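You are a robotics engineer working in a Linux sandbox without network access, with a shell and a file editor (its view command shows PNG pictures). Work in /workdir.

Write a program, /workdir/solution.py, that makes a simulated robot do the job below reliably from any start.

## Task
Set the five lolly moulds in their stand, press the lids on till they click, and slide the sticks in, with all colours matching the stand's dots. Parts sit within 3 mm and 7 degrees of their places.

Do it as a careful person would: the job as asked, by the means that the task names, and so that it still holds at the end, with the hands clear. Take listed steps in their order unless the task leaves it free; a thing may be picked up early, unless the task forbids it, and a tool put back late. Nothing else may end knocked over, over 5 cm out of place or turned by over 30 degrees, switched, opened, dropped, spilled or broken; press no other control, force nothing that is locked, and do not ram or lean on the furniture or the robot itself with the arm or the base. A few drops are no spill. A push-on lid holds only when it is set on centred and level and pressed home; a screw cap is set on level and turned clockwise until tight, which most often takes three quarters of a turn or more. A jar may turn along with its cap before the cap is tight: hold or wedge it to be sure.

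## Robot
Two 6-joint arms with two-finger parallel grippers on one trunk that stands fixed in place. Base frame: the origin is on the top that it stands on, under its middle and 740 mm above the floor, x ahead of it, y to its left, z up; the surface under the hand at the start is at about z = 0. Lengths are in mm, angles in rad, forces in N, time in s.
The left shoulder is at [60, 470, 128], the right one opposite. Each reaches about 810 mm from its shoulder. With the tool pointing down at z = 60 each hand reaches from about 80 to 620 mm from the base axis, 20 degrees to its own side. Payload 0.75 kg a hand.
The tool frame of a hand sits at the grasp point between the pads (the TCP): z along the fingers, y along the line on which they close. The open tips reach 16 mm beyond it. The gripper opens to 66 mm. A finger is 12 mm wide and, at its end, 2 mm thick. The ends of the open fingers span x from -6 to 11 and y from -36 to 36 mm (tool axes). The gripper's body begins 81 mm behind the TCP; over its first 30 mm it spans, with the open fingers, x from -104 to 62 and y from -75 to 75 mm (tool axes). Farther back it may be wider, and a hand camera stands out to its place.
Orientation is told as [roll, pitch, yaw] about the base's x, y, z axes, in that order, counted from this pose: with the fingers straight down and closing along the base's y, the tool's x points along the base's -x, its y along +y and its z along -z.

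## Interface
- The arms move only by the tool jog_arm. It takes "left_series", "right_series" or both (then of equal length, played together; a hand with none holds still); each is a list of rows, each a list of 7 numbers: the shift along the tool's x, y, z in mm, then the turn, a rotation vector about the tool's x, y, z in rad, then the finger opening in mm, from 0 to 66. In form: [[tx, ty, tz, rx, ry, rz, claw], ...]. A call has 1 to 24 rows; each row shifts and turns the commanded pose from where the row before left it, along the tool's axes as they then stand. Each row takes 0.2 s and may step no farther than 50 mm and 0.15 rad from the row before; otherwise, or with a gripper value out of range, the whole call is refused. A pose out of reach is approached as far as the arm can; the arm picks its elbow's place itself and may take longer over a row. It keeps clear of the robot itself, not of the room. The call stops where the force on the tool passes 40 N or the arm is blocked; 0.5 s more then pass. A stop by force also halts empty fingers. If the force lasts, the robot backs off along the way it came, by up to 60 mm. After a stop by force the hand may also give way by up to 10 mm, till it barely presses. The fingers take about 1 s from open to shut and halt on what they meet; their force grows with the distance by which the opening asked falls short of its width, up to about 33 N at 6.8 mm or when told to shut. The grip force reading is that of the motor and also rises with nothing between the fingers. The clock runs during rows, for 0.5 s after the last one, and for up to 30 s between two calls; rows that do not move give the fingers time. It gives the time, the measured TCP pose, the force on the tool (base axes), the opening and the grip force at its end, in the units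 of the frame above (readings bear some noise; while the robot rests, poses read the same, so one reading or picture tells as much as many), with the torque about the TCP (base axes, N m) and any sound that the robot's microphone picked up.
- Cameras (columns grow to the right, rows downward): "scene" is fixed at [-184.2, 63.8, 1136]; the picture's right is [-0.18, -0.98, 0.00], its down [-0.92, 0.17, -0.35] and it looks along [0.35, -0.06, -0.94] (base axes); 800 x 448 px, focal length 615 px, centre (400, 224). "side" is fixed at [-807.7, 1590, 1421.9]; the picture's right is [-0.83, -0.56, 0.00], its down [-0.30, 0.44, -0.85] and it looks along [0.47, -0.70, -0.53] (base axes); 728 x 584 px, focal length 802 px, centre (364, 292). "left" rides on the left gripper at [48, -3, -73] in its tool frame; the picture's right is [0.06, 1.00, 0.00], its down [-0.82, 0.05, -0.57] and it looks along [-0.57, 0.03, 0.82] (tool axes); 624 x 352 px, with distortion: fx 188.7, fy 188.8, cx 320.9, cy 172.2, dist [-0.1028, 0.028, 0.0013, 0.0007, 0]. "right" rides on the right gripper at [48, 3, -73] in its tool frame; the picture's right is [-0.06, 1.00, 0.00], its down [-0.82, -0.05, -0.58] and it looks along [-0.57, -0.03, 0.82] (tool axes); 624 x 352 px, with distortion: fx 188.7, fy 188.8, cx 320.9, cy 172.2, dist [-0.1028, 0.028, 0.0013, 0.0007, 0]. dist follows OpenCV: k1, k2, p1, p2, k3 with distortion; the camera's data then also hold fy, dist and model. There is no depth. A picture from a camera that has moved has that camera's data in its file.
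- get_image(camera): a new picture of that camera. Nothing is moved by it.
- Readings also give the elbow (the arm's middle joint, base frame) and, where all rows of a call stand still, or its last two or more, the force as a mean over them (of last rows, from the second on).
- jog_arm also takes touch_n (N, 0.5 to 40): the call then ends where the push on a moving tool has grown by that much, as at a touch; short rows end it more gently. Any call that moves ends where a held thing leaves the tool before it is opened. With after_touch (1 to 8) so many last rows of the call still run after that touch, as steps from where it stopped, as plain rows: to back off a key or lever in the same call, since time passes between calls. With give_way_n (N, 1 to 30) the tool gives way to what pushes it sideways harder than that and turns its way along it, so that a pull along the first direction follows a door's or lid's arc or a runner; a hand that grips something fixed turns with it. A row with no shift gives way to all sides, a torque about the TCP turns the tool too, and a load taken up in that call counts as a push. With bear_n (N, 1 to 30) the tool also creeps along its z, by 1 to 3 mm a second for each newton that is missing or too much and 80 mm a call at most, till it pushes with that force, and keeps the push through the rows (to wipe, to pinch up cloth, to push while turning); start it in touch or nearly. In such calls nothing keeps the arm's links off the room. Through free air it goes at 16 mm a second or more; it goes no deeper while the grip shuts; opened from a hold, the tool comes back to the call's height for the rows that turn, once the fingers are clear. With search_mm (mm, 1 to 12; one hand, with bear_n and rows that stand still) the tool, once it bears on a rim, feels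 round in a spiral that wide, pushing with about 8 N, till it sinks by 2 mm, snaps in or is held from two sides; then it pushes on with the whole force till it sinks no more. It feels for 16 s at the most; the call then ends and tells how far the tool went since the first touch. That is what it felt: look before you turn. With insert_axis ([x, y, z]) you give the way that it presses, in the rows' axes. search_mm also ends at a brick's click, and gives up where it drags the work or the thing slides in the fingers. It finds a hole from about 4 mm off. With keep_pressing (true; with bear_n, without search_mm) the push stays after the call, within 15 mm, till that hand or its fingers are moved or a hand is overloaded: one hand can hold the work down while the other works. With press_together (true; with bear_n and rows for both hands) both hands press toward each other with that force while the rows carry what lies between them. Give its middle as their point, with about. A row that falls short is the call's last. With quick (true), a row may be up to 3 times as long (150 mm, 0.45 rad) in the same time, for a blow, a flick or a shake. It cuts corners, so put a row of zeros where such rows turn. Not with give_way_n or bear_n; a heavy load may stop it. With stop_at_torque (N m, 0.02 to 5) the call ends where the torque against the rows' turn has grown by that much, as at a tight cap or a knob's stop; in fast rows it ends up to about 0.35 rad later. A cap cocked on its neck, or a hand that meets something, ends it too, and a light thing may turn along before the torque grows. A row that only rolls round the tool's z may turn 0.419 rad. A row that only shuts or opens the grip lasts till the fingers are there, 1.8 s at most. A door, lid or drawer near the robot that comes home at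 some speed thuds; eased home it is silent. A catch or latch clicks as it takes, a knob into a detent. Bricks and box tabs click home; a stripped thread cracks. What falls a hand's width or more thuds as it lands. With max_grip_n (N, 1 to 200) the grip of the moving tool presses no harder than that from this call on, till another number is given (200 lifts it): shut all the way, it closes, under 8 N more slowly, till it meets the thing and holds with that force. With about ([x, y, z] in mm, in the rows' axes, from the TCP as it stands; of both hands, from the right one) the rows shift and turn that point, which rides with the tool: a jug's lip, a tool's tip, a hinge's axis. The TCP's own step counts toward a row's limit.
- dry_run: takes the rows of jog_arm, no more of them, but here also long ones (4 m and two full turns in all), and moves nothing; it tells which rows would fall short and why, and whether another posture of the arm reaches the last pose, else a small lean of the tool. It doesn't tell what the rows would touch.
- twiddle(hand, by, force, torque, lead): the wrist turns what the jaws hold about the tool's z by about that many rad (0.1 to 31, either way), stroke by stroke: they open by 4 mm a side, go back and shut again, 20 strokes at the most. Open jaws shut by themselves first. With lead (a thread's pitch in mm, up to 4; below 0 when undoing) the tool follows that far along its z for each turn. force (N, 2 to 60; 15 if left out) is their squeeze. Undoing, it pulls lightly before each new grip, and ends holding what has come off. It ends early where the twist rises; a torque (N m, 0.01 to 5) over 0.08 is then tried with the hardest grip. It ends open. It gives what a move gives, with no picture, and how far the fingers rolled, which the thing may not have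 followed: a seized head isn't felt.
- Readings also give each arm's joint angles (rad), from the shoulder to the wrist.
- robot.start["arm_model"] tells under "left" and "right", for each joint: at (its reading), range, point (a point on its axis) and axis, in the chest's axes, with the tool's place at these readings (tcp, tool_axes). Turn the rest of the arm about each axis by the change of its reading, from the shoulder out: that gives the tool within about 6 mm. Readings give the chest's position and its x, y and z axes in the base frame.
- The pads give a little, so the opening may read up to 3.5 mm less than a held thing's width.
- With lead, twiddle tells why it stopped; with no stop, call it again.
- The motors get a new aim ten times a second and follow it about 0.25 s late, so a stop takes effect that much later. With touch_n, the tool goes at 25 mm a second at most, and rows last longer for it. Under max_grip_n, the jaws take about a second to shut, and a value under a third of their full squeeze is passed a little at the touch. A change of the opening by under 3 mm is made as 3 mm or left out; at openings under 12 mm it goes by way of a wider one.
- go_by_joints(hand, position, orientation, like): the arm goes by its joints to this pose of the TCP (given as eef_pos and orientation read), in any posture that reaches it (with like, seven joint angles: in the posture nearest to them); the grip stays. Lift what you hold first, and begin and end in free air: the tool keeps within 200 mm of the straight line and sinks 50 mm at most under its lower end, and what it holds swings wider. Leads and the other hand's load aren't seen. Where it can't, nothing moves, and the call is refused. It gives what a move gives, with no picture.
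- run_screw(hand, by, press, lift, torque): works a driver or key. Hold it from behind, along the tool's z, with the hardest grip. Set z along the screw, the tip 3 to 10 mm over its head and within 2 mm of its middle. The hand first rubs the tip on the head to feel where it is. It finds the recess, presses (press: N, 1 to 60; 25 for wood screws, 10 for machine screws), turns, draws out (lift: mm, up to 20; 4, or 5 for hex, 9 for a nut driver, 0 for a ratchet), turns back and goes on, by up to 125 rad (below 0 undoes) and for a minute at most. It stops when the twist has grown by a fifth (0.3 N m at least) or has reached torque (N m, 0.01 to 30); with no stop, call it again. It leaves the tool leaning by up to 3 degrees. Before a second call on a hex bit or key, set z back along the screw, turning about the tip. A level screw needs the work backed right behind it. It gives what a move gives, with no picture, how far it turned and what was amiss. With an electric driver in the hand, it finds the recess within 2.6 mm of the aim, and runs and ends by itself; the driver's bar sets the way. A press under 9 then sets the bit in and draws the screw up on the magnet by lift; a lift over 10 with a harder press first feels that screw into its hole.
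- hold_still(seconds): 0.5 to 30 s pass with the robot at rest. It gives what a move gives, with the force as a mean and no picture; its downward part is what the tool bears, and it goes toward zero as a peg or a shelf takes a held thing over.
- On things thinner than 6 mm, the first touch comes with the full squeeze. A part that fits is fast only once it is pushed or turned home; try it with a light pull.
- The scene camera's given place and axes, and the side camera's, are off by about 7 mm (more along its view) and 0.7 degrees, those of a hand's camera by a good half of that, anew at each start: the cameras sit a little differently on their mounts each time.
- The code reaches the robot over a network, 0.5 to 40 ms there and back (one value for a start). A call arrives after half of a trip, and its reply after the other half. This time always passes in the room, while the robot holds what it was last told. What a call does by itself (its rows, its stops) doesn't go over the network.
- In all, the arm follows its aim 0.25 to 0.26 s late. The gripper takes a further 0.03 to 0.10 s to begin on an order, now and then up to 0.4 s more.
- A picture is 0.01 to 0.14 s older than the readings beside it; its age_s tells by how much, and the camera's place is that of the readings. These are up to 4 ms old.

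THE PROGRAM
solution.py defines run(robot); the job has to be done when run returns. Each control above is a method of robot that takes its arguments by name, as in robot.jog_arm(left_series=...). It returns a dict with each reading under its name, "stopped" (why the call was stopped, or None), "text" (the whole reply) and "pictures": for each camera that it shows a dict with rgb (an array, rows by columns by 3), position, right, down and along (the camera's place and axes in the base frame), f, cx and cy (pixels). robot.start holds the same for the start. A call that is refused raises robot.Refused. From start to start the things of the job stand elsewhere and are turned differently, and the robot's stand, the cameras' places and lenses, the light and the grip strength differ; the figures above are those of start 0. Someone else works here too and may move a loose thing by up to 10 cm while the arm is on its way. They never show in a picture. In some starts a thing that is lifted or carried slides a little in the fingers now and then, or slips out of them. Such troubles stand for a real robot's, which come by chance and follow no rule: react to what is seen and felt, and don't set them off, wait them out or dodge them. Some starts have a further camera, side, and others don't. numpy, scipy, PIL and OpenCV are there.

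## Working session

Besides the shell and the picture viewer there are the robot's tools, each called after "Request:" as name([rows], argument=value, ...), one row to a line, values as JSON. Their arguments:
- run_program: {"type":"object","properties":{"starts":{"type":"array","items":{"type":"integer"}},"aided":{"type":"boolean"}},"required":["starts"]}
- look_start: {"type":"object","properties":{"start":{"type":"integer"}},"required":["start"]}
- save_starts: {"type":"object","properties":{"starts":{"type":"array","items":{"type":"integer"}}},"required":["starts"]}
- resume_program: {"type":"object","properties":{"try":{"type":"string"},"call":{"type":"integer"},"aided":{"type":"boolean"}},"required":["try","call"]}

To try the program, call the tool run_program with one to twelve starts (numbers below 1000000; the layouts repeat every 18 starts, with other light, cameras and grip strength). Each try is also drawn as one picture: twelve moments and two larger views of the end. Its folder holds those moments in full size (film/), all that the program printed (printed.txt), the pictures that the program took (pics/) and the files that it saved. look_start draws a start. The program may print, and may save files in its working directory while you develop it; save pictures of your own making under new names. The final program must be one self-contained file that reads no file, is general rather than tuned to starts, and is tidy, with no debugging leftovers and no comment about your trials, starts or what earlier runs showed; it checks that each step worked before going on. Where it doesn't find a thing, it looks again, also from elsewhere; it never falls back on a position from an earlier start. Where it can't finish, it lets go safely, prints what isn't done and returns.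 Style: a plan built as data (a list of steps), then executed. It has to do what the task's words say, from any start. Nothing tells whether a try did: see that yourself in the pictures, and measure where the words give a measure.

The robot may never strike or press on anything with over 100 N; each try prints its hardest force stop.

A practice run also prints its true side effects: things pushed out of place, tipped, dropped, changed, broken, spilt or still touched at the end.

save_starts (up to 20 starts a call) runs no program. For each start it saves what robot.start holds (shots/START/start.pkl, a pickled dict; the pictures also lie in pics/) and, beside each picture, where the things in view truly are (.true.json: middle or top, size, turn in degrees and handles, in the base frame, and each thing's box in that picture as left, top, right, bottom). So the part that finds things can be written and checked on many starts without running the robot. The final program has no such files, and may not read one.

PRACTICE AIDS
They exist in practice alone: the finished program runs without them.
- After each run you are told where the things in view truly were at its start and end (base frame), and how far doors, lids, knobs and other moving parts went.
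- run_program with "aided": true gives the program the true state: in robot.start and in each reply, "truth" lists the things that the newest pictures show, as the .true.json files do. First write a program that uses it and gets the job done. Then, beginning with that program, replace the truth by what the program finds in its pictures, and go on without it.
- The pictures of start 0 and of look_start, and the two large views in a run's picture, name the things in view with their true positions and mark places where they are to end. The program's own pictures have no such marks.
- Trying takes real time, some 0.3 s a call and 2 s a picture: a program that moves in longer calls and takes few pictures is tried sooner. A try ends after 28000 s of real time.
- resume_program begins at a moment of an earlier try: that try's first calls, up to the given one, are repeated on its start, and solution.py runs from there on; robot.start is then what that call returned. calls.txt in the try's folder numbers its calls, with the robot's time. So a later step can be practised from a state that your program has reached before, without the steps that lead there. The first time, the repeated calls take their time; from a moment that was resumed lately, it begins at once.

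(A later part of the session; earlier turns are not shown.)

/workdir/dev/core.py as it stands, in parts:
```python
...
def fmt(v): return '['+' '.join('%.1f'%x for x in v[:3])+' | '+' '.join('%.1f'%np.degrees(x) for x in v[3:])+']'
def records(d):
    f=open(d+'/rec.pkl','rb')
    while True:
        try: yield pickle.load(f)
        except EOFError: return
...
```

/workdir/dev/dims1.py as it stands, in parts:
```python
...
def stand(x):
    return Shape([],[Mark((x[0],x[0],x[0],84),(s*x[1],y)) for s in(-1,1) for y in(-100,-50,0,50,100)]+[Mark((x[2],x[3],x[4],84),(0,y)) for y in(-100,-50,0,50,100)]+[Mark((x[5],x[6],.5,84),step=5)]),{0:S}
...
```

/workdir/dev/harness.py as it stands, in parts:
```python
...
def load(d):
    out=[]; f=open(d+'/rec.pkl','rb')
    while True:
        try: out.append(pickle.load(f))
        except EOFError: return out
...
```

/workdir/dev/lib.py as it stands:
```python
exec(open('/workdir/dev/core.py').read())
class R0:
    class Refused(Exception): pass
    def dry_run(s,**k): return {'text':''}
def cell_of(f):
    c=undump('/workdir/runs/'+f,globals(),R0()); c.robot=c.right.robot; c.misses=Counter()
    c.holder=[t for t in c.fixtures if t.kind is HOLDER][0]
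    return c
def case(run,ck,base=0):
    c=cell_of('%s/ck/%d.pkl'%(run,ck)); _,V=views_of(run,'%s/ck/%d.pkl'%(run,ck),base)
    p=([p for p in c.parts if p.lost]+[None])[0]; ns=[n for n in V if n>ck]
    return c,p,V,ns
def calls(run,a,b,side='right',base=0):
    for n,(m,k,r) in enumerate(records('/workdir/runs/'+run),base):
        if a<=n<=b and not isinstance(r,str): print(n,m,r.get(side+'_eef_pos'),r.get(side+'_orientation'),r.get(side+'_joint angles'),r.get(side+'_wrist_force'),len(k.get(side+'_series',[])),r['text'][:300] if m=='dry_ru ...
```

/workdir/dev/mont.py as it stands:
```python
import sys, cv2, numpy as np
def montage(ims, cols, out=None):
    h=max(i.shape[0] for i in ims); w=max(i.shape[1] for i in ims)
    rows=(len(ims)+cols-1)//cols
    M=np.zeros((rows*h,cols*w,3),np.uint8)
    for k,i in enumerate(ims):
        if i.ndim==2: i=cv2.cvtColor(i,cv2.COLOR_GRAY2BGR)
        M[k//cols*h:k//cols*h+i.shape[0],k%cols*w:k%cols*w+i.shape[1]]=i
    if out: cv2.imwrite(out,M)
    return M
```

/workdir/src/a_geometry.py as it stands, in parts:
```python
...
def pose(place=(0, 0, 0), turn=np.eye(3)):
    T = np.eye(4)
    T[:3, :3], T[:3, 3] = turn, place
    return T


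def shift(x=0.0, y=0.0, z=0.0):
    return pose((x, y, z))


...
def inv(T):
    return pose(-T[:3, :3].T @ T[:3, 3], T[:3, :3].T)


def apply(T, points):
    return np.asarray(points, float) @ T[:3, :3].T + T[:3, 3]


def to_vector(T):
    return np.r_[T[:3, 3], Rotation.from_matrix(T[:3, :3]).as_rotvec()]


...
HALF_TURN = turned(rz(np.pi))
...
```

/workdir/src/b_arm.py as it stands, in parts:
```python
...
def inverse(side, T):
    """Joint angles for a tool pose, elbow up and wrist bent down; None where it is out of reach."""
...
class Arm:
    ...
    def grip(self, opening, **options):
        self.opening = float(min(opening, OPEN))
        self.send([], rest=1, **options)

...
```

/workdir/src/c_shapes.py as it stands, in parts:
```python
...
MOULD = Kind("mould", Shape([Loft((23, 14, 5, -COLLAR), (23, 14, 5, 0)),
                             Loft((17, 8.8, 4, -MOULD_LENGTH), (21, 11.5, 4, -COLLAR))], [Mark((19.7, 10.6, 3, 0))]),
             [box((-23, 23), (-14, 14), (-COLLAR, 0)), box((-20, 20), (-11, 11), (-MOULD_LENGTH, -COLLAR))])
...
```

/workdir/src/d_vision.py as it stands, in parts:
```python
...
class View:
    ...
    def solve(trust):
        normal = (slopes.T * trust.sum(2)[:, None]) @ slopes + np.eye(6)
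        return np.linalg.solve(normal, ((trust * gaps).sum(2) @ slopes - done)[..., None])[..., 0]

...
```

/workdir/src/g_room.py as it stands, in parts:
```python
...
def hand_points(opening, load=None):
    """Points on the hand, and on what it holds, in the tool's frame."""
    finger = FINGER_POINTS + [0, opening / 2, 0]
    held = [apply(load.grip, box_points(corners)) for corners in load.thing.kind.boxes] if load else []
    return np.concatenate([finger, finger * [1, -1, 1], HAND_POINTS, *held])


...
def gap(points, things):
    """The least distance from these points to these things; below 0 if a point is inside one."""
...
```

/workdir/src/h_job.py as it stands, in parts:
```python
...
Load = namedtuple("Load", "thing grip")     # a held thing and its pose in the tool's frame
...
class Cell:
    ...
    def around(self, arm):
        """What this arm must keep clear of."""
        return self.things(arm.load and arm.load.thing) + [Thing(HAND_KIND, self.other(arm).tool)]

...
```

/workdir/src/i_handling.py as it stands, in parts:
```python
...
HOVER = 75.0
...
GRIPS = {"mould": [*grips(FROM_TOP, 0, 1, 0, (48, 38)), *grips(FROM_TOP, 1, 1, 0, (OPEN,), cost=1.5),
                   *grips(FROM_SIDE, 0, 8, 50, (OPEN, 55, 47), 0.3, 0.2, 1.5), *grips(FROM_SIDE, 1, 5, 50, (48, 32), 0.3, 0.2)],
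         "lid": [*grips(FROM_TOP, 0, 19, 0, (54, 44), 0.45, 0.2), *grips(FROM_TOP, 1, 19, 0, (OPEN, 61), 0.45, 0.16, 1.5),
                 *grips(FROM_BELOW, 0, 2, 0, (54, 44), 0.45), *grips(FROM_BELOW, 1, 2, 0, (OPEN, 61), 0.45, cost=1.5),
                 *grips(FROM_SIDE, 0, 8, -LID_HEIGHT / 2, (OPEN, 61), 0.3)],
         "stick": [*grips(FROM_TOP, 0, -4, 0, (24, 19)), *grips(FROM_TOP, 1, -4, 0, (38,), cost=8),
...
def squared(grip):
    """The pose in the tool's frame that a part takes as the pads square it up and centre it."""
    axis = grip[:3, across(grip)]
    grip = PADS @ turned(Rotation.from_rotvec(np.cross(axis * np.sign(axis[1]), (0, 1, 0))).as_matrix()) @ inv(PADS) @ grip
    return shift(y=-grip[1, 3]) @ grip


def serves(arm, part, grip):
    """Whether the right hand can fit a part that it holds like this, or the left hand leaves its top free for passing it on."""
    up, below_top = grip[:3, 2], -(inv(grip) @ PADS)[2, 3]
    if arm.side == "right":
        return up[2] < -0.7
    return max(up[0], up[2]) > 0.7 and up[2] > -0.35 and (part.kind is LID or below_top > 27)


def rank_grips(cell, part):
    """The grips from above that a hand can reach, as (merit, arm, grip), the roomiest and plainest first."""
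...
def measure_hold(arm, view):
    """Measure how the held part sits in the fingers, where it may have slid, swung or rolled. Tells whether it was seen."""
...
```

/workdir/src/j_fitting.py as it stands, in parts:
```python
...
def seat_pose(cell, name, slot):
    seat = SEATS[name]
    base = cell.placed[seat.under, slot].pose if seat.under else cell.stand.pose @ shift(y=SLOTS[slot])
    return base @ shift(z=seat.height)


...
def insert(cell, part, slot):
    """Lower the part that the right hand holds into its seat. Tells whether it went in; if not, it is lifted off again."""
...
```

```bash
cd /workdir && sed -n 33,100p runs/025_start45/log.txt | cut -c1-200; cat dev/common_tail.py
```

```text
177 == ckpt set mould 3 in the stand t=220
183 fit locate None m 0.93 n 172 [-0.4 1.4 0.2 | 0.4 -0.3 -0.1] at [436.6 196.5  16. ]
185 fit locate None m 0.90 n 155 [-0.2 0.1 0.2 | 0.0 -0.1 -0.1] at [436.5 196.6  16.2]
187 settle left 1 [0.2 -0.0 1.9 | 0.2 0.1 -0.3]
188 grip left 0 {'max_grip_n': 10.0} -> 38.2 9.3 None
194 fit measure_hold None m 0.85 n 132 [-0.3 0.1 0.5 | -0.1 -0.1 0.3] at [261.9  45.3 164.9]
198 fit hand_over None m 0.81 n 153 [-0.8 -0.7 -2.6 | 0.9 0.1 -0.4] at [264.3  45.8 163.7]
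201 settle right 1 [0.4 0.9 0.1 | -0.5 0.4 0.1]
202 grip right 0 {'max_grip_n': 18.0} -> 27.4 15.9 None
203 grip left 58.2 {} -> 58.0 0.1 None
210 fit measure_hold None m 0.65 n 159 [0.1 -0.1 0.5 | 1.7 -0.0 0.1] at [ 400.5 -161.8  205.1]
210 fit measure_hold None m 0.63 n 160 [0.0 0.2 -9.4 | 1.7 0.0 0.1] at [ 400.6 -161.8  205. ]
210 fit measure_hold None m 0.56 n 113 [0.8 0.2 1.8 | 0.3 5.4 0.0] at [ 397.9 -161.7  204.1]
210 fit measure_hold None m 0.52 n 120 [-6.5 -0.9 -0.9 | 0.4 4.0 -0.1] at [ 404.3 -163.   196.7]
210 fit measure_hold None m 0.45 n 179 [-0.0 -0.0 -1.5 | 0.8 -8.7 -0.2] at [ 401.9 -161.9  206.8]
210 fit measure_hold None m 0.30 n 190 [2.5 -0.2 -4.5 | -0.0 -6.4 1.4] at [ 400.7 -162.3  199.6]
210 fit measure_hold None m 0.59 n 101 [-1.0 -0.1 4.2 | 0.4 15.3 -0.7] at [ 398.6 -162.1  201.5]
210 fit measure_hold None m 0.40 n 111 [-10.7 1.5 3.5 | -0.2 2.9 0.3] at [ 405.7 -160.6  191.7]
210 fit measure_hold None m 0.39 n 185 [-1.5 0.2 -3.4 | 0.5 -14.1 0.1] at [ 405.1 -161.7  207.7]
210 fit measure_hold None m 0.35 n 202 [3.5 1.0 1.5 | 0.5 -6.2 -0.2] at [ 401.8 -161.1  192.3]
210 fit measure_hold None m 0.47 n 154 [-1.1 1.0 1.3 | 3.8 -3.4 0.7] at [ 401.1 -161.9  204.4]
210 fit measure_hold None m 0.79 n 158 [0.2 -0.3 0.3 | -4.9 -0.1 0.3] at [ 400.4 -161.6  205.3]
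210 fit locate_stand None m 0.98 n 404 [-0.0 -0.0 0.3 | 0.0 0.0 0.0] at [ 354.9 -163.6   -0.3]
211 fit measure_hold None m 0.79 n 159 [-0.0 -0.0 0.0 | 0.0 -0.0 0.0] at [ 400.4 -161.7  205.3]
215 fit measure_hold None m 0.84 n 159 [0.1 -0.0 -0.1 | -0.2 -0.1 -0.2] at [258.8  60.1 103. ]
217 grip right 39.4 {} -> 39.6 0.1 None
218 TROUBLE set mould 3 in the stand Trouble('the mould was not held so that it reaches its seat') ['set_mould', 'place', '<genexpr>', 'insert', 'plan_insertion']
224 == ckpt recovered
228 fit locate None m 0.91 n 169 [0.6 -0.1 -0.1 | -0.0 0.1 -0.0] at [260.7  59.9  84.9]
230 fit locate None m 0.88 n 182 [0.1 0.2 0.4 | -0.0 0.1 -0.0] at [260.9  60.1  85.2]
231 settle left 0 [-0.8 0.1 -1.4 | -0.3 0.1 -0.2]
232 grip left 0 {'max_grip_n': 10.0} -> 27.4 9.0 None
234 fit measure_hold None m 0.73 n 166 [-0.2 0.3 -0.2 | 1.3 0.3 -0.2] at [259.8  59.9 161.6]
234 fit measure_hold None m 0.72 n 166 [-0.2 0.5 -10.2 | 1.3 0.3 -0.1] at [259.8  59.9 161.5]
234 fit measure_hold None m 0.72 n 165 [-0.2 0.3 -0.2 | 1.3 17.5 0.1] at [259.8  59.9 161.6]
234 fit measure_hold None m 0.54 n 123 [-6.1 0.3 -2.1 | 0.3 1.4 -1.4] at [263.3  59.7 152.8]
234 fit measure_hold None m 0.72 n 166 [-0.2 0.3 -0.2 | 1.3 -16.8 -0.3] at [259.8  59.9 161.6]
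234 fit measure_hold None m 0.71 n 166 [2.7 0.5 -9.8 | 1.3 -16.9 -0.3] at [259.8  59.9 161.5]
234 fit measure_hold None m 0.58 n 97 [-0.9 0.3 2.9 | 0.3 17.8 -0.1] at [258.3  59.7 157.7]
234 fit measure_hold None m 0.51 n 105 [-7.2 0.1 -1.0 | 0.7 -2.1 -1.0] at [262.7  59.4 150. ]
234 fit measure_hold None m 0.25 n 185 [-1.5 1.1 -0.6 | -0.5 -7.1 -0.2] at [264.8  60.5 161.6]
234 fit measure_hold None m 0.27 n 187 [-1.0 0.6 -4.9 | -0.2 5.5 0.2] at [264.9  60.1 155.2]
234 fit measure_hold None m 0.70 n 166 [-0.2 0.2 -0.2 | 11.1 0.3 -0.2] at [259.8  59.9 161.5]
234 fit measure_hold None m 0.59 n 169 [-0.0 0.2 -0.4 | -7.6 0.8 -0.0] at [259.7  59.9 161.8]
238 fit measure_hold None m 0.73 n 164 [0.0 -0.0 -0.1 | 0.1 -0.2 -0.2] at [258.6  59.8 105.6]
238 fit measure_hold None m 0.73 n 163 [0.0 0.0 -10.0 | 0.1 -0.2 -0.1] at [258.6  59.8 105.5]
238 fit measure_hold None m 0.72 n 163 [-0.0 -0.0 -0.0 | 0.1 16.9 -0.1] at [258.6  59.8 105.5]
238 fit measure_hold None m 0.56 n 122 [-6.0 -0.2 -1.7 | 0.3 0.4 -1.2] at [262.3  59.8  96.5]
238 fit measure_hold None m 0.72 n 165 [-0.0 -0.0 0.0 | 0.0 -17.4 -0.1] at [258.6  59.8 105.5]
238 fit measure_hold None m 0.73 n 164 [2.9 0.0 -9.5 | 0.1 -17.4 -0.2] at [258.7  59.8 105.5]
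238 fit measure_hold None m 0.57 n 97 [-0.7 -0.3 2.9 | 0.2 17.9 0.0] at [257.1  59.6 102. ]
238 fit measure_hold None m 0.48 n 114 [-12.9 -0.9 5.4 | 0.5 -9.8 -0.7] at [268.   59.3  87.2]
238 fit measure_hold None m 0.28 n 184 [-1.5 0.6 -2.3 | -0.1 -11.2 0.4] at [263.4  60.3 107.6]
238 fit measure_hold None m 0.26 n 198 [5.7 -0.2 -2.2 | 0.0 -4.0 0.5] at [257.9  59.8  97.2]
238 fit measure_hold None m 0.73 n 163 [-0.0 -0.0 -0.0 | 9.8 -0.2 -0.1] at [258.6  59.8 105.6]
238 fit measure_hold None m 0.43 n 177 [0.9 -0.6 0.9 | -3.5 4.9 -0.4] at [258.4  60.1 104.6]
240 grip left 39.4 {} -> 39.2 0.0 None
245 fit locate None m 0.87 n 168 [0.2 0.1 0.1 | 0.0 0.1 -0.3] at [260.3  60.1  85.1]
247 fit locate None m 0.86 n 179 [-0.2 0.2 -0.1 | -0.1 0.0 0.2] at [260.1  60.3  85.1]
248 settle left 0 [0.3 0.8 -0.9 | 0.0 0.2 -0.1]
249 grip left 0 {'max_grip_n': 10.0} -> 27.4 7.5 None
251 fit measure_hold None m 0.74 n 166 [-0.2 0.2 0.1 | 0.7 0.4 0.0] at [262.4  60.5 161.1]
251 fit measure_hold None m 0.74 n 166 [-0.3 0.3 -9.8 | 0.7 0.4 0.1] at [262.4  60.5 161. ]
251 fit measure_hold None m 0.64 n 115 [0.1 0.1 1.8 | 0.3 6.2 -0.0] at [260.4  60.4 159.2]
251 fit measure_hold None m 0.52 n 118 [-6.9 -0.2 -0.6 | 0.1 -0.1 -0.3] at [266.5  60.  151.4]
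251 fit measure_hold None m 0.74 n 166 [-0.2 0.2 0.1 | 0.7 -16.8 -0.1] at [262.4  60.5 161.1]
251 fit measure_hold None m 0.74 n 166 [2.6 0.3 -9.4 | 0.7 -16.8 -0.0] at [262.4  60.5 161. ]
251 fit measure_hold None m 0.63 n 98 [-1.2 0.2 3.4 | 0.3 19.0 -0.0] at [261.   60.4 157.5]
import os, time, traceback
LOG=dict(n=0,ims=[])
def draw(view,items,size=300,pad=10,behind=(),label=''):
    U=[view.outline(s,T,behind) for s,T in items]; u=np.concatenate([x[1] for x in U])
    if len(u)==0: u=np.array([[0,0],[624,352.]])
    c=(u.min(0)+u.max(0))/2; w=(u.max(0)-u.min(0)).max()+2*pad; k=size/w; A=np.array([[k,0,size/2-k*c[0]],[0,k,size/2-k*c[1]]])
    im=cv2.warpAffine(view.raw[:,:,::-1].copy(),A,(size,size),flags=cv2.INTER_CUBIC)
    for e,u,n,w in U:
        for a,o in zip(u@A[:,:2].T+A[:,2],e.outer): cv2.circle(im,tuple(np.round(a*8).astype(int).tolist()),7,(0,255,0) if o else (255,255,0),-1,cv2.LINE_AA,3)
    cv2.putText(im,str(label),(3,size-6),0,.45,(0,0,0),3); cv2.putText(im,str(label),(3,size-6),0,.45,(0,255,255),1)
    return im
def note(*a):
    LOG.setdefault('f',open('log.txt','w')) if 'f' not in LOG else 0
    print(LOG['base']+LOG['robot'].n,*a,file=LOG['f'],flush=True)
def fmt(v): return '['+' '.join('%.1f'%x for x in v[:3])+' | '+' '.join('%.1f'%np.degrees(x) for x in v[3:])+']'
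def instrument(robot,base):
    LOG['robot']=robot; LOG['base']=base; G=globals(); fit0=G['fit']
    if getattr(fit0,'wrapped',0): return
    def fit1(shape,guess,views,lee,reach,colour=None,behind=(),frame=None):
        r=fit0(shape,guess,views,lee,reach,colour,behind,frame); f=sys._getframe(1); who=f.f_code.co_name
        if who in('fit_resting','<genexpr>','<listcomp>'): who=f.f_back.f_code.co_name
        if who not in('find','<genexpr>','find_card'):
            F=guess if frame is None else frame; n=LOG['base']+LOG['robot'].n; LOG['n']+=1
            note('fit',who,colour,'m %.2f n %d'%(r.match,r.count),fmt(to_vector(inv(F)@r.pose@inv(guess)@F)),'at',r.pose[:3,3].round(1))
            os.makedirs('fits',exist_ok=True); cv2.imwrite('fits/%04d_%03d_%s.jpg'%(n,LOG['n'],who),draw(views[-1],[(shape,r.pose)],behind=behind,label='%d %s %.2f'%(n,who,r.match)))
        return r
    fit1.wrapped=1; G['fit']=fit1
    grip0=Arm.grip
    def grip1(s,o,**k):
        r=grip0(s,o,**k); note('grip',s.side,o,k,'->',s.width,s.grip_force,s.reply['stopped']); return r
    Arm.grip=grip1
    note0=Arm.note
    def note1(s,reply):
        note0(s,reply)
        if reply.get('stopped'): note('STOP',s.side,reply['stopped'])
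        for l in reply['text'].splitlines():
            if 'sound' in l or 'heard' in l: note('SOUND',l[:200])
    Arm.note=note1
    settle0=Arm.settle
    def settle1(s,T,*a,**k):
        n=LOG['robot'].n; r=settle0(s,T,*a,**k); note('settle',s.side,LOG['robot'].n-n,fmt(to_vector(inv(T)@s.tool))); return r
    Arm.settle=settle1
def ckpt(cell,tag=''):
    n=LOG['base']+LOG['robot'].n; os.makedirs('ck',exist_ok=True)
    for a in (cell.right,cell.left): a.reply=dict(a.reply,pictures={})
    dump(cell,'ck/%d.pkl'%n,globals()); note('== ckpt',tag)
def begin(robot,resume=None):
    if not isinstance(robot,Replay): robot=Recorder(robot)
    instrument(robot,int(os.path.basename(resume)[:-4]) if resume else 0)
    cell=undump('/workdir/runs/'+resume,globals(),robot) if resume else Cell(robot); cell.robot=robot; cell.misses=Counter(); return cell
```

```bash
cd /workdir && cat > /tmp/a.py <<'E'
exec(open('/workdir/dev/lib.py').read())
c=cell_of('025_start45/ck/224.pkl')
for p in c.parts:
    if p.kind is MOULD: print(p, fmt(to_vector(p.pose)), p.lost)
print('stand',fmt(to_vector(c.stand.pose)))
m=[p for p in c.parts if p.kind is MOULD and p.pose[2,2]>0.9 and p not in c.placed.values()][0]
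R=rank_grips(c,m)
for merit,arm,g in R[:20]:
    T=m.pose@inv(g.pose); print('%.1f'%merit,arm.side,g.opening,serves(arm,m,g.pose),fmt(to_vector(T)),arm.solve(T))
for g in GRIPS['mould'][:6]:
    T=m.pose@inv(g.pose)
    print(g.opening,[inverse('right',at) for at in [T, T @ shift(z=-HOVER / 2), T @ shift(z=-HOVER)]], [c.right.solve(at,.1) is not None for at in [T, T @ shift(z=-HOVER / 2), T @ shift(z=-HOVER)]])
E
python3 /tmp/a.py
```

```text
mould [260.0 60.0 85.0 | 0.0 0.0 0.0] False
mould [158.8 46.2 17.5 | -83.4 25.1 -26.5] False
mould [355.3 -63.0 98.7 | 0.0 0.0 0.1] False
mould [303.7 237.2 15.0 | -85.3 3.8 -4.6] False
mould [354.3 -113.6 98.7 | 0.0 0.0 0.0] False
stand [354.9 -163.6 -0.3 | 0.0 0.0 0.2]
3.0 left 48 False [263.5 60.0 86.0 | 0.0 -180.0 -0.0] [ 1.11   0.404  1.488 -0.     1.25   1.11 ]
2.1 left 48 False [256.5 60.0 86.0 | 180.0 0.0 0.0] [ 1.124  0.394  1.504 -0.     1.244 -2.018]
1.0 left 66.0 False [260.0 63.5 86.0 | 127.3 -127.3 0.0] [ 1.114  0.389  1.512 -0.     1.241  2.684]
1.0 left 66.0 False [260.0 56.5 86.0 | 127.3 127.3 0.0] [ 1.12   0.409  1.48  -0.     1.253 -0.451]
0.5 left 38 False [263.5 60.0 86.0 | 0.0 -180.0 -0.0] [ 1.11   0.404  1.488 -0.     1.25   1.11 ]
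-0.4 left 38 False [256.5 60.0 86.0 | 180.0 0.0 0.0] [ 1.124  0.394  1.504 -0.     1.244 -2.018]
48 [array([ 1.216,  0.852,  0.701,  0.   ,  1.589, -1.926]), array([ 1.216,  0.881,  0.521,  0.   ,  1.74 , -1.926]), None] [True, True, False]
38 [array([ 1.216,  0.852,  0.701,  0.   ,  1.589, -1.926]), array([ 1.216,  0.881,  0.521,  0.   ,  1.74 , -1.926]), None] [True, True, False]
48 [array([1.204, 0.869, 0.668, 0.   , 1.604, 1.204]), array([1.204, 0.908, 0.469, 0.   , 1.765, 1.204]), None] [True, True, False]
38 [array([1.204, 0.869, 0.668, 0.   , 1.604, 1.204]), array([1.204, 0.908, 0.469, 0.   , 1.765, 1.204]), None] [True, True, False]
66.0 [array([ 1.212,  0.884,  0.64 ,  0.   ,  1.617, -0.359]), array([ 1.212,  0.934,  0.418,  0.   ,  1.79 , -0.359]), None] [True, True, False]
66.0 [array([1.208, 0.839, 0.726, 0.   , 1.577, 2.779]), array([1.208, 0.861, 0.559, 0.   , 1.722, 2.779]), None] [True, True, False]
```

```bash
cd /workdir && python3 - <<'E'
import glob,cv2,sys
sys.path.insert(0,'dev')
from mont import montage
f=sorted(glob.glob('runs/025_start45/fits/0210_*')); g=sorted(glob.glob('runs/025_start45/fits/0215_*')); h=sorted(glob.glob('runs/025_start45/fits/0198_*')); k=sorted(glob.glob('runs/025_start45/fits/0234_*'))
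ims=[cv2.resize(cv2.imread(x),(450,450)) for x in [h[0],f[0],f[11],g[0],k[0]]]
montage(ims,3,'/tmp/a.png')
E
```

```text
(no output)
```

View /tmp/a.png

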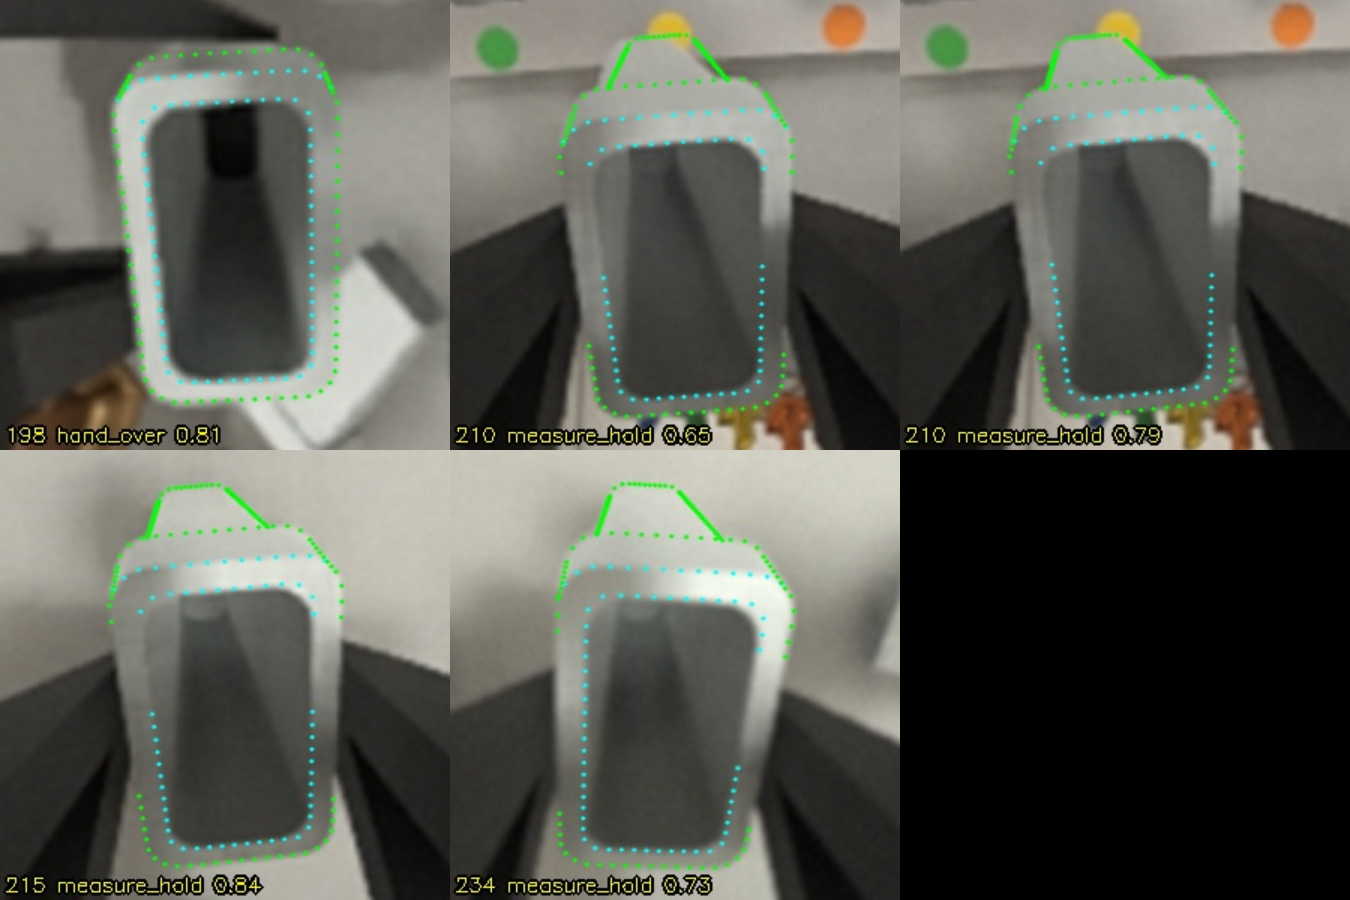

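```bash
cd /workdir && cat > /tmp/a.py <<'E'
exec(open('/workdir/dev/lib.py').read())
c,p,V,ns=case('025_start45',177)
c2=cell_of('025_start45/ck/224.pkl')
m=[p for p in c2.parts if p.kind is MOULD and p.pose[2,2]>0.9 and p not in c2.placed.values()][0]
a=c2.right; a.width=27.4
v=V[210]
for g in GRIPS['mould'][:4:2]:
    a.load=Load(m,squared(g.pose)); ok=measure_hold(a,v); print(ok, fmt(to_vector(a.load.grip@inv(g.pose))), a.load.grip[:3,3])
    for half in (np.eye(4),HALF_TURN):
        seated=seat_pose(c2,'mould',2)@half@inv(a.load.grip)
        print([a.solve(shift(z=l)@seated,.1) is not None for l in (0,40,94)], [(str(t),round(gap(apply(seated,hand_points(a.width+8)),[t]),1)) for t in c2.around(a) if gap(apply(seated,hand_points(a.width+8)),[t])<10], inverse('right',shift(z=94)@seated))
E
python3 /tmp/a.py; grep -n "" runs/025_start48/log.txt | sed -n '/ckpt set mould 5/,/ckpt set lid 1/p' | cut -c1-170 | head -60
```

```text
True [-1.5 0.5 -1.4 | 4.8 -0.9 0.2] [ 1.94   0.388 -0.318]
[True, True, True] [('stand', np.float64(-3.1)), ('mould', np.float64(7.5))] [ 0.84   0.258  1.351 -0.068  1.585 -2.308]
[True, True, True] [('stand', np.float64(-3.1))] [0.767 0.196 1.439 0.072 1.459 0.754]
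True [-1.6 0.4 -1.3 | 4.4 -0.9 0.1] [ 1.913  0.305 -0.264]
[True, True, True] [('stand', np.float64(-2.9))] [0.77  0.199 1.434 0.067 1.466 0.76 ]
[True, True, True] [('stand', np.float64(-2.9)), ('mould', np.float64(7.7))] [ 0.838  0.254  1.356 -0.063  1.579 -2.307]
65:275 == ckpt set mould 5 in the stand t=338
66:281 fit locate None m 1.00 n 174 [0.6 -0.2 -0.5 | 0.0 -0.0 -0.1] at [284.2 205.   15.9]
67:283 fit locate None m 1.00 n 155 [-0.0 0.0 0.0 | 0.0 -0.0 0.1] at [284.1 204.9  15.9]
68:285 settle left 1 [0.6 -1.3 0.1 | 0.1 0.2 -0.1]
69:286 grip left 0 {'max_grip_n': 10.0} -> 38.2 8.2 None
70:291 fit measure_hold None m 0.90 n 131 [6.1 -0.7 1.2 | -0.3 0.4 -0.1] at [256.2  44.  168.3]
71:295 fit hand_over None m 0.89 n 153 [-0.9 0.6 -1.5 | 0.7 0.5 0.7] at [257.2  43.6 166.8]
72:298 settle right 1 [-0.7 -0.8 0.7 | -0.0 0.0 0.5]
73:299 grip right 0 {'max_grip_n': 18.0} -> 27.6 17.6 None
74:300 grip left 57.6 {} -> 57.6 0.1 None
75:307 fit measure_hold None m 0.67 n 164 [1.0 -0.3 0.6 | 3.9 -0.3 -0.8] at [ 402.4 -266.   207.3]
76:307 fit measure_hold None m 0.64 n 172 [1.4 0.3 -10.5 | 2.2 2.4 -0.7] at [ 402.  -266.1  208.4]
77:307 fit measure_hold None m 0.59 n 115 [1.3 0.4 2.3 | 0.3 4.4 0.0] at [ 400.2 -265.9  205.6]
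78:307 fit measure_hold None m 0.56 n 113 [0.4 0.4 -7.5 | 0.3 4.3 0.1] at [ 400.2 -265.9  205.4]
79:307 fit measure_hold None m 0.54 n 180 [1.1 0.0 -1.3 | 0.4 -9.2 -0.9] at [ 403.5 -266.2  209. ]
80:307 fit measure_hold None m 0.46 n 190 [1.2 1.3 1.4 | -0.3 -8.9 -0.2] at [ 405.  -264.9  196.5]
81:307 fit measure_hold None m 0.62 n 100 [0.7 0.4 2.9 | 0.3 19.0 -0.1] at [ 400.3 -265.9  204.9]
82:307 fit measure_hold None m 0.48 n 104 [-2.6 0.6 -4.8 | -0.2 7.6 0.3] at [ 400.6 -265.7  202.3]
83:307 fit measure_hold None m 0.46 n 182 [1.7 0.4 -0.4 | -1.1 0.9 -0.8] at [ 406.7 -265.9  206.2]
84:307 fit measure_hold None m 0.53 n 193 [-1.6 1.5 0.5 | -0.7 -0.5 -0.5] at [ 409.9 -264.8  195.4]
85:307 fit measure_hold None m 0.51 n 183 [3.0 1.2 -0.3 | 1.9 6.3 -0.9] at [ 401.4 -266.3  208. ]
86:307 fit measure_hold None m 0.84 n 164 [0.9 -0.4 0.7 | -4.5 -0.5 -0.7] at [ 402.4 -265.9  207.1]
87:307 fit locate_stand None m 0.98 n 210 [0.2 -0.2 0.2 | -0.0 0.0 -0.1] at [ 357.7 -165.7    0. ]
88:308 fit measure_hold None m 0.85 n 164 [0.0 0.0 -0.0 | -0.0 -0.0 -0.1] at [ 402.3 -266.   207.1]
89:312 fit measure_hold None m 0.81 n 164 [-0.0 0.0 -0.0 | -0.1 -0.0 -0.1] at [230.4   0.7 107.8]
90:314 grip right 39.5 {} -> 39.5 0.0 None
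91:315 TROUBLE set mould 5 in the stand Trouble('the mould was not held so that it reaches its seat') ['set_mould', 'place', '<genexpr>', 'insert', 'plan_insertion']
92:321 == ckpt recovered
93:325 fit locate None m 0.92 n 167 [0.3 -0.8 -1.6 | 0.1 0.1 -0.2] at [230.3  -0.9  83.4]
94:327 fit locate None m 0.90 n 177 [-0.0 -0.4 0.2 | -0.1 0.0 -0.1] at [230.3  -1.2  83.6]
95:329 settle right 1 [0.3 -0.1 1.0 | 0.3 0.2 -0.1]
96:330 grip right 0 {'max_grip_n': 18.0} -> 27.1 17.9 None
97:334 fit measure_hold None m 0.83 n 165 [0.0 -0.5 0.0 | -0.6 0.1 -0.2] at [ 400.7 -268.   207. ]
98:334 fit locate_stand None m 0.99 n 214 [-0.1 -0.1 -0.1 | -0.0 -0.0 -0.0] at [ 357.5 -165.8   -0.1]
99:337 settle right 1 [-0.5 0.4 0.4 | -0.1 0.5 -0.1]
100:341 grip right 35.1 {} -> 35.0 0.0 None
101:343 fit locate_stand None m 0.97 n 186 [-0.2 -0.2 0.6 | -0.0 0.0 0.1] at [ 357.4 -166.     0.5]
102:343 fit locate_seated None m 0.93 n 136 [0.1 -0.4 -0.6 | -0.0 0.0 -0.5] at [ 357.3 -266.4   98.9]
103:343 == ckpt set lid 1 on its mould t=414
```

```bash
cd /workdir && sed -n '/ckpt set lid 5/,/ckpt slide stick 1/p' runs/025_start48/log.txt | cut -c1-170; cat > /tmp/a.py <<'E'
exec(open('/workdir/dev/lib.py').read())
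for n,(m,k,r) in enumerate(records('/workdir/runs/025_start48')):
    if 516<=n<=533 and not isinstance(r,str) and m!='dry_run': print(n,m,r.get('right_eef_pos'),r.get('right_wrist_force'),r.get('right_width'),r.get('heard'))
for run in sorted(glob.glob('/workdir/runs/02[45]*')):
    print(run[-11:],[(round(r['right_wrist_force'][2]),round(r['right_width'])) for m,k,r in records(run) if not isinstance(r,str) and 'snap' in str(r.get('heard'))])
E
python3 /tmp/a.py
```

```text
487 == ckpt set lid 5 on its mould t=608
505 fit locate blue m 0.90 n 154 [-0.6 0.0 2.5 | 0.0 -0.0 -0.2] at [ 146.8 -351.6    0.7]
507 fit locate blue m 1.00 n 154 [0.1 -0.2 -0.4 | -0.0 -0.0 0.2] at [ 146.9 -351.8    0.3]
509 settle right 1 [1.1 0.1 -1.7 | -0.2 0.1 -0.0]
510 grip right 0 {'max_grip_n': 18.0} -> 33.6 18.3 None
514 fit measure_hold blue m 0.93 n 123 [-0.8 -0.5 4.4 | -0.0 -2.2 0.1] at [ 401.1 -272.5  114.6]
514 fit locate_stand None m 0.98 n 149 [-0.0 0.0 0.6 | -0.0 -0.0 -0.0] at [ 357.5 -165.8    0.5]
514 fit locate_seated None m 0.90 n 88 [0.0 -0.5 -1.4 | -0.0 -0.0 -0.2] at [ 357.2 -266.3   98.1]
520 settle right 4 [0.7 0.0 1.8 | 0.4 0.4 -0.1]
522 SOUND heard: snap
522 grip right 41.1 {} -> 41.0 0.0 None
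524 fit locate_stand None m 0.97 n 189 [0.1 0.1 -0.1 | 0.0 -0.0 0.1] at [ 357.6 -165.7    0.4]
524 fit locate_seated blue m 0.89 n 154 [0.4 0.5 0.7 | -0.0 -0.0 -0.1] at [ 357.9 -265.8   95.6]
524 == ckpt press lid 5 till it clicks t=636
527 settle right 0 [-0.9 1.1 0.6 | -0.2 0.1 -0.3]
529 == ckpt slide stick 1 in t=641
516 jog_arm [363.7, -267.6, 130.8] [0.5, 1.2, 3.5] 33.1 None
517 jog_arm [364.4, -269.0, 127.8] [0.1, -0.3, 1.4] 33.1 None
518 jog_arm [364.2, -266.9, 127.5] [-0.4, 0.4, 1.2] 33.1 None
519 jog_arm [365.3, -268.0, 127.0] [3.0, 0.3, 1.9] 33.1 None
520 jog_arm [363.4, -267.7, 127.4] [1.7, -0.3, 1.6] 33.1 None
521 jog_arm [365.0, -266.6, 120.8] [3.5, 1.8, 12.8] 33.1 None
522 jog_arm [364.7, -267.1, 121.3] [-2.4, -1.8, -1.1] 41.0 snap
523 jog_arm [379.9, -267.2, 165.2] [-6.3, -3.9, -2.5] 41.0 None
524 get_image None None None None
526 jog_arm [359.1, -268.8, 151.2] [6.6, 3.1, 0.7] 13.7 None
527 jog_arm [360.1, -266.2, 129.7] [0.6, 0.4, 3.2] 13.7 None
528 jog_arm [359.8, -266.8, 120.9] [0.9, -1.0, 14.6] 13.2 None
529 jog_arm [358.6, -266.7, 159.4] [-1.1, 0.8, -5.2] 13.7 None
532 jog_arm [462.3, -472.1, 179.2] [-7.3, 0.6, -1.7] 23.8 None
533 get_image None None None None
024_start36 [(21, 13), (15, 13), (14, 52), (26, 14), (24, 14)]
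024_start38 [(12, 13), (21, 14), (21, 14), (24, 14), (18, 14)]
024_start40 [(18, 14), (22, 14), (20, 14), (21, 14), (16, 13)]
024_start41 [(17, 14), (21, 14), (26, 14), (21, 13), (16, 13)]
025_start42 [(22, 14), (17, 14), (17, 14), (13, 13), (22, 13)]
025_start43 [(20, 14), (17, 13), (13, 13), (16, 13), (15, 13)]
025_start44 [(16, 14), (22, 13), (20, 13), (30, 14), (19, 13)]
025_start45 [(17, 14), (20, 14), (18, 13), (11, 34), (23, 14)]
025_start46 [(19, 14), (22, 14), (25, 12), (-1, 42), (27, 12)]
025_start48 [(24, 14), (17, 14), (15, 13), (22, 14), (-1, 41)]
```

```bash
cd /workdir && grep -n "TROUBLE\|STOP" runs/025_start42/log.txt | cut -c1-220; awk '$1>=595 && $1<=700' runs/025_start42/log.txt | cut -c1-170 | head -70
```

```text
1:92 TROUBLE find the parts Trouble('the left arm is held up') ['survey', 'views_over', 'view_of', 'follow', 'learn']
248:617 TROUBLE slide stick 3 in Trouble('the yellow stick is not in its seat') ['slide_stick', 'place']
256:751 TROUBLE slide stick 3 in Trouble('the yellow stick was not found') ['slide_stick', 'place', 'fetch', 'search']
595 settle right 1 [-0.2 0.7 -0.0 | -0.4 -0.0 -0.1]
596 grip right 0 {'max_grip_n': 18.0} -> 10.1 18.5 None
600 fit measure_hold yellow m 0.98 n 92 [-1.3 0.9 0.7 | 0.3 0.0 -0.3] at [ 399.2 -217.8  244.2]
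600 fit locate_stand None m 0.99 n 183 [0.2 0.2 -0.1 | 0.0 0.0 0.0] at [ 353.2 -219.2    0.5]
600 fit locate_seated yellow m 0.83 n 154 [0.1 -0.4 -0.5 | 0.1 -0.0 -0.2] at [ 354.1 -219.2   94.4]
603 settle right 1 [0.7 0.0 0.9 | 0.1 -0.1 -0.5]
607 grip right 18.1 {} -> 18.1 0.1 None
611 fit locate_stand None m 1.00 n 53 [0.1 -0.3 0.5 | -0.0 -0.0 -0.3] at [ 353.2 -219.5    1. ]
611 fit locate_seated yellow m 0.50 n 62 [-1.4 -0.0 -0.3 | 0.0 0.0 1.1] at [ 352.7 -219.5  149.2]
614 fit locate_stand None m 1.00 n 238 [-0.2 0.1 -0.6 | -0.0 0.0 0.3] at [ 353.  -219.4    0.4]
614 fit locate_seated yellow m 0.55 n 61 [-0.2 0.6 -0.1 | -0.0 -0.2 -0.2] at [ 353.7 -218.8  148.8]
617 fit locate_stand None m 1.00 n 116 [-0.1 -0.5 0.4 | -0.0 -0.0 -0.1] at [ 352.9 -219.9    0.9]
617 fit locate_seated yellow m 0.57 n 61 [-1.1 0.4 0.2 | -0.0 0.1 -0.9] at [ 352.7 -219.5  149.6]
617 TROUBLE slide stick 3 in Trouble('the yellow stick is not in its seat') ['slide_stick', 'place']
623 == ckpt recovered
626 fit locate_stand None m 1.00 n 52 [0.5 0.5 0.0 | 0.0 -0.0 -0.3] at [ 353.3 -219.4    0.9]
626 fit locate_seated yellow m 0.50 n 62 [-1.5 0.0 -0.3 | -0.0 0.0 0.9] at [ 352.8 -219.4  149.1]
629 fit locate_stand None m 1.00 n 240 [-0.4 0.1 -0.4 | -0.0 0.0 0.4] at [ 353.  -219.3    0.5]
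629 fit locate_seated yellow m 0.59 n 61 [-0.5 0.6 -0.1 | 0.0 -0.1 -0.3] at [ 353.4 -218.6  149. ]
632 fit locate_stand None m 1.00 n 119 [-0.0 -0.5 0.2 | -0.0 -0.0 -0.0] at [ 352.9 -219.8    0.7]
632 fit locate_seated yellow m 0.59 n 61 [-1.2 0.3 0.2 | -0.0 0.1 -1.0] at [ 352.7 -219.4  149.4]
```

```bash
cd /workdir && python3 - <<'E'
import glob,cv2,sys
sys.path.insert(0,'dev')
from mont import montage
fs=[f for n in (611,614,617) for f in sorted(glob.glob('runs/025_start42/fits/%04d_*seated*'%n))]
fs+=sorted(glob.glob('runs/025_start42/fits/05[78]*seated*'))[:3]
montage([cv2.resize(cv2.imread(x),(450,450)) for x in fs],3,'/tmp/a.png')
E
for r in runs/02[45]_*; do echo -n "$r: "; sed -n '/ckpt slide stick 1/,$p' $r/log.txt | grep locate_seated | awk '$NF+0>140{printf "%s:%s ",substr($4,1,1),$6}'; echo; done
```

```text
runs/024_start36: r:0.46 r:0.92 o:0.46 o:0.80 y:0.45 y:0.78 g:0.63 b:0.64 
runs/024_start38: r:0.61 o:0.56 y:0.46 y:0.83 g:0.53 g:0.87 b:0.70 
runs/024_start40: r:0.52 r:0.94 o:0.40 o:0.65 y:0.50 y:0.63 g:0.58 b:0.49 b:0.62 
runs/024_start41: r:0.75 o:0.41 y:0.50 g:0.54 g:0.75 b:0.62 
runs/025_start42: r:0.61 o:0.76 y:0.50 y:0.55 y:0.57 y:0.50 y:0.59 y:0.49 y:0.62 g:0.53 g:0.68 b:0.62 
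runs/025_start43: r:0.60 r:0.94 o:0.58 o:0.89 y:0.51 y:0.85 g:0.51 g:0.89 b:0.75 
runs/025_start44: r:0.74 o:0.45 o:0.82 y:0.50 y:0.68 g:0.60 b:0.61 
runs/025_start45: r:0.57 o:0.53 o:0.90 y:0.42 y:0.67 g:0.59 g:0.75 b:0.69 
runs/025_start46: r:0.74 o:0.55 o:0.92 y:0.49 y:0.74 g:0.54 g:0.83 
runs/025_start48: r:0.77 o:0.46 o:0.90 y:0.39 g:0.71 b:0.63 
```

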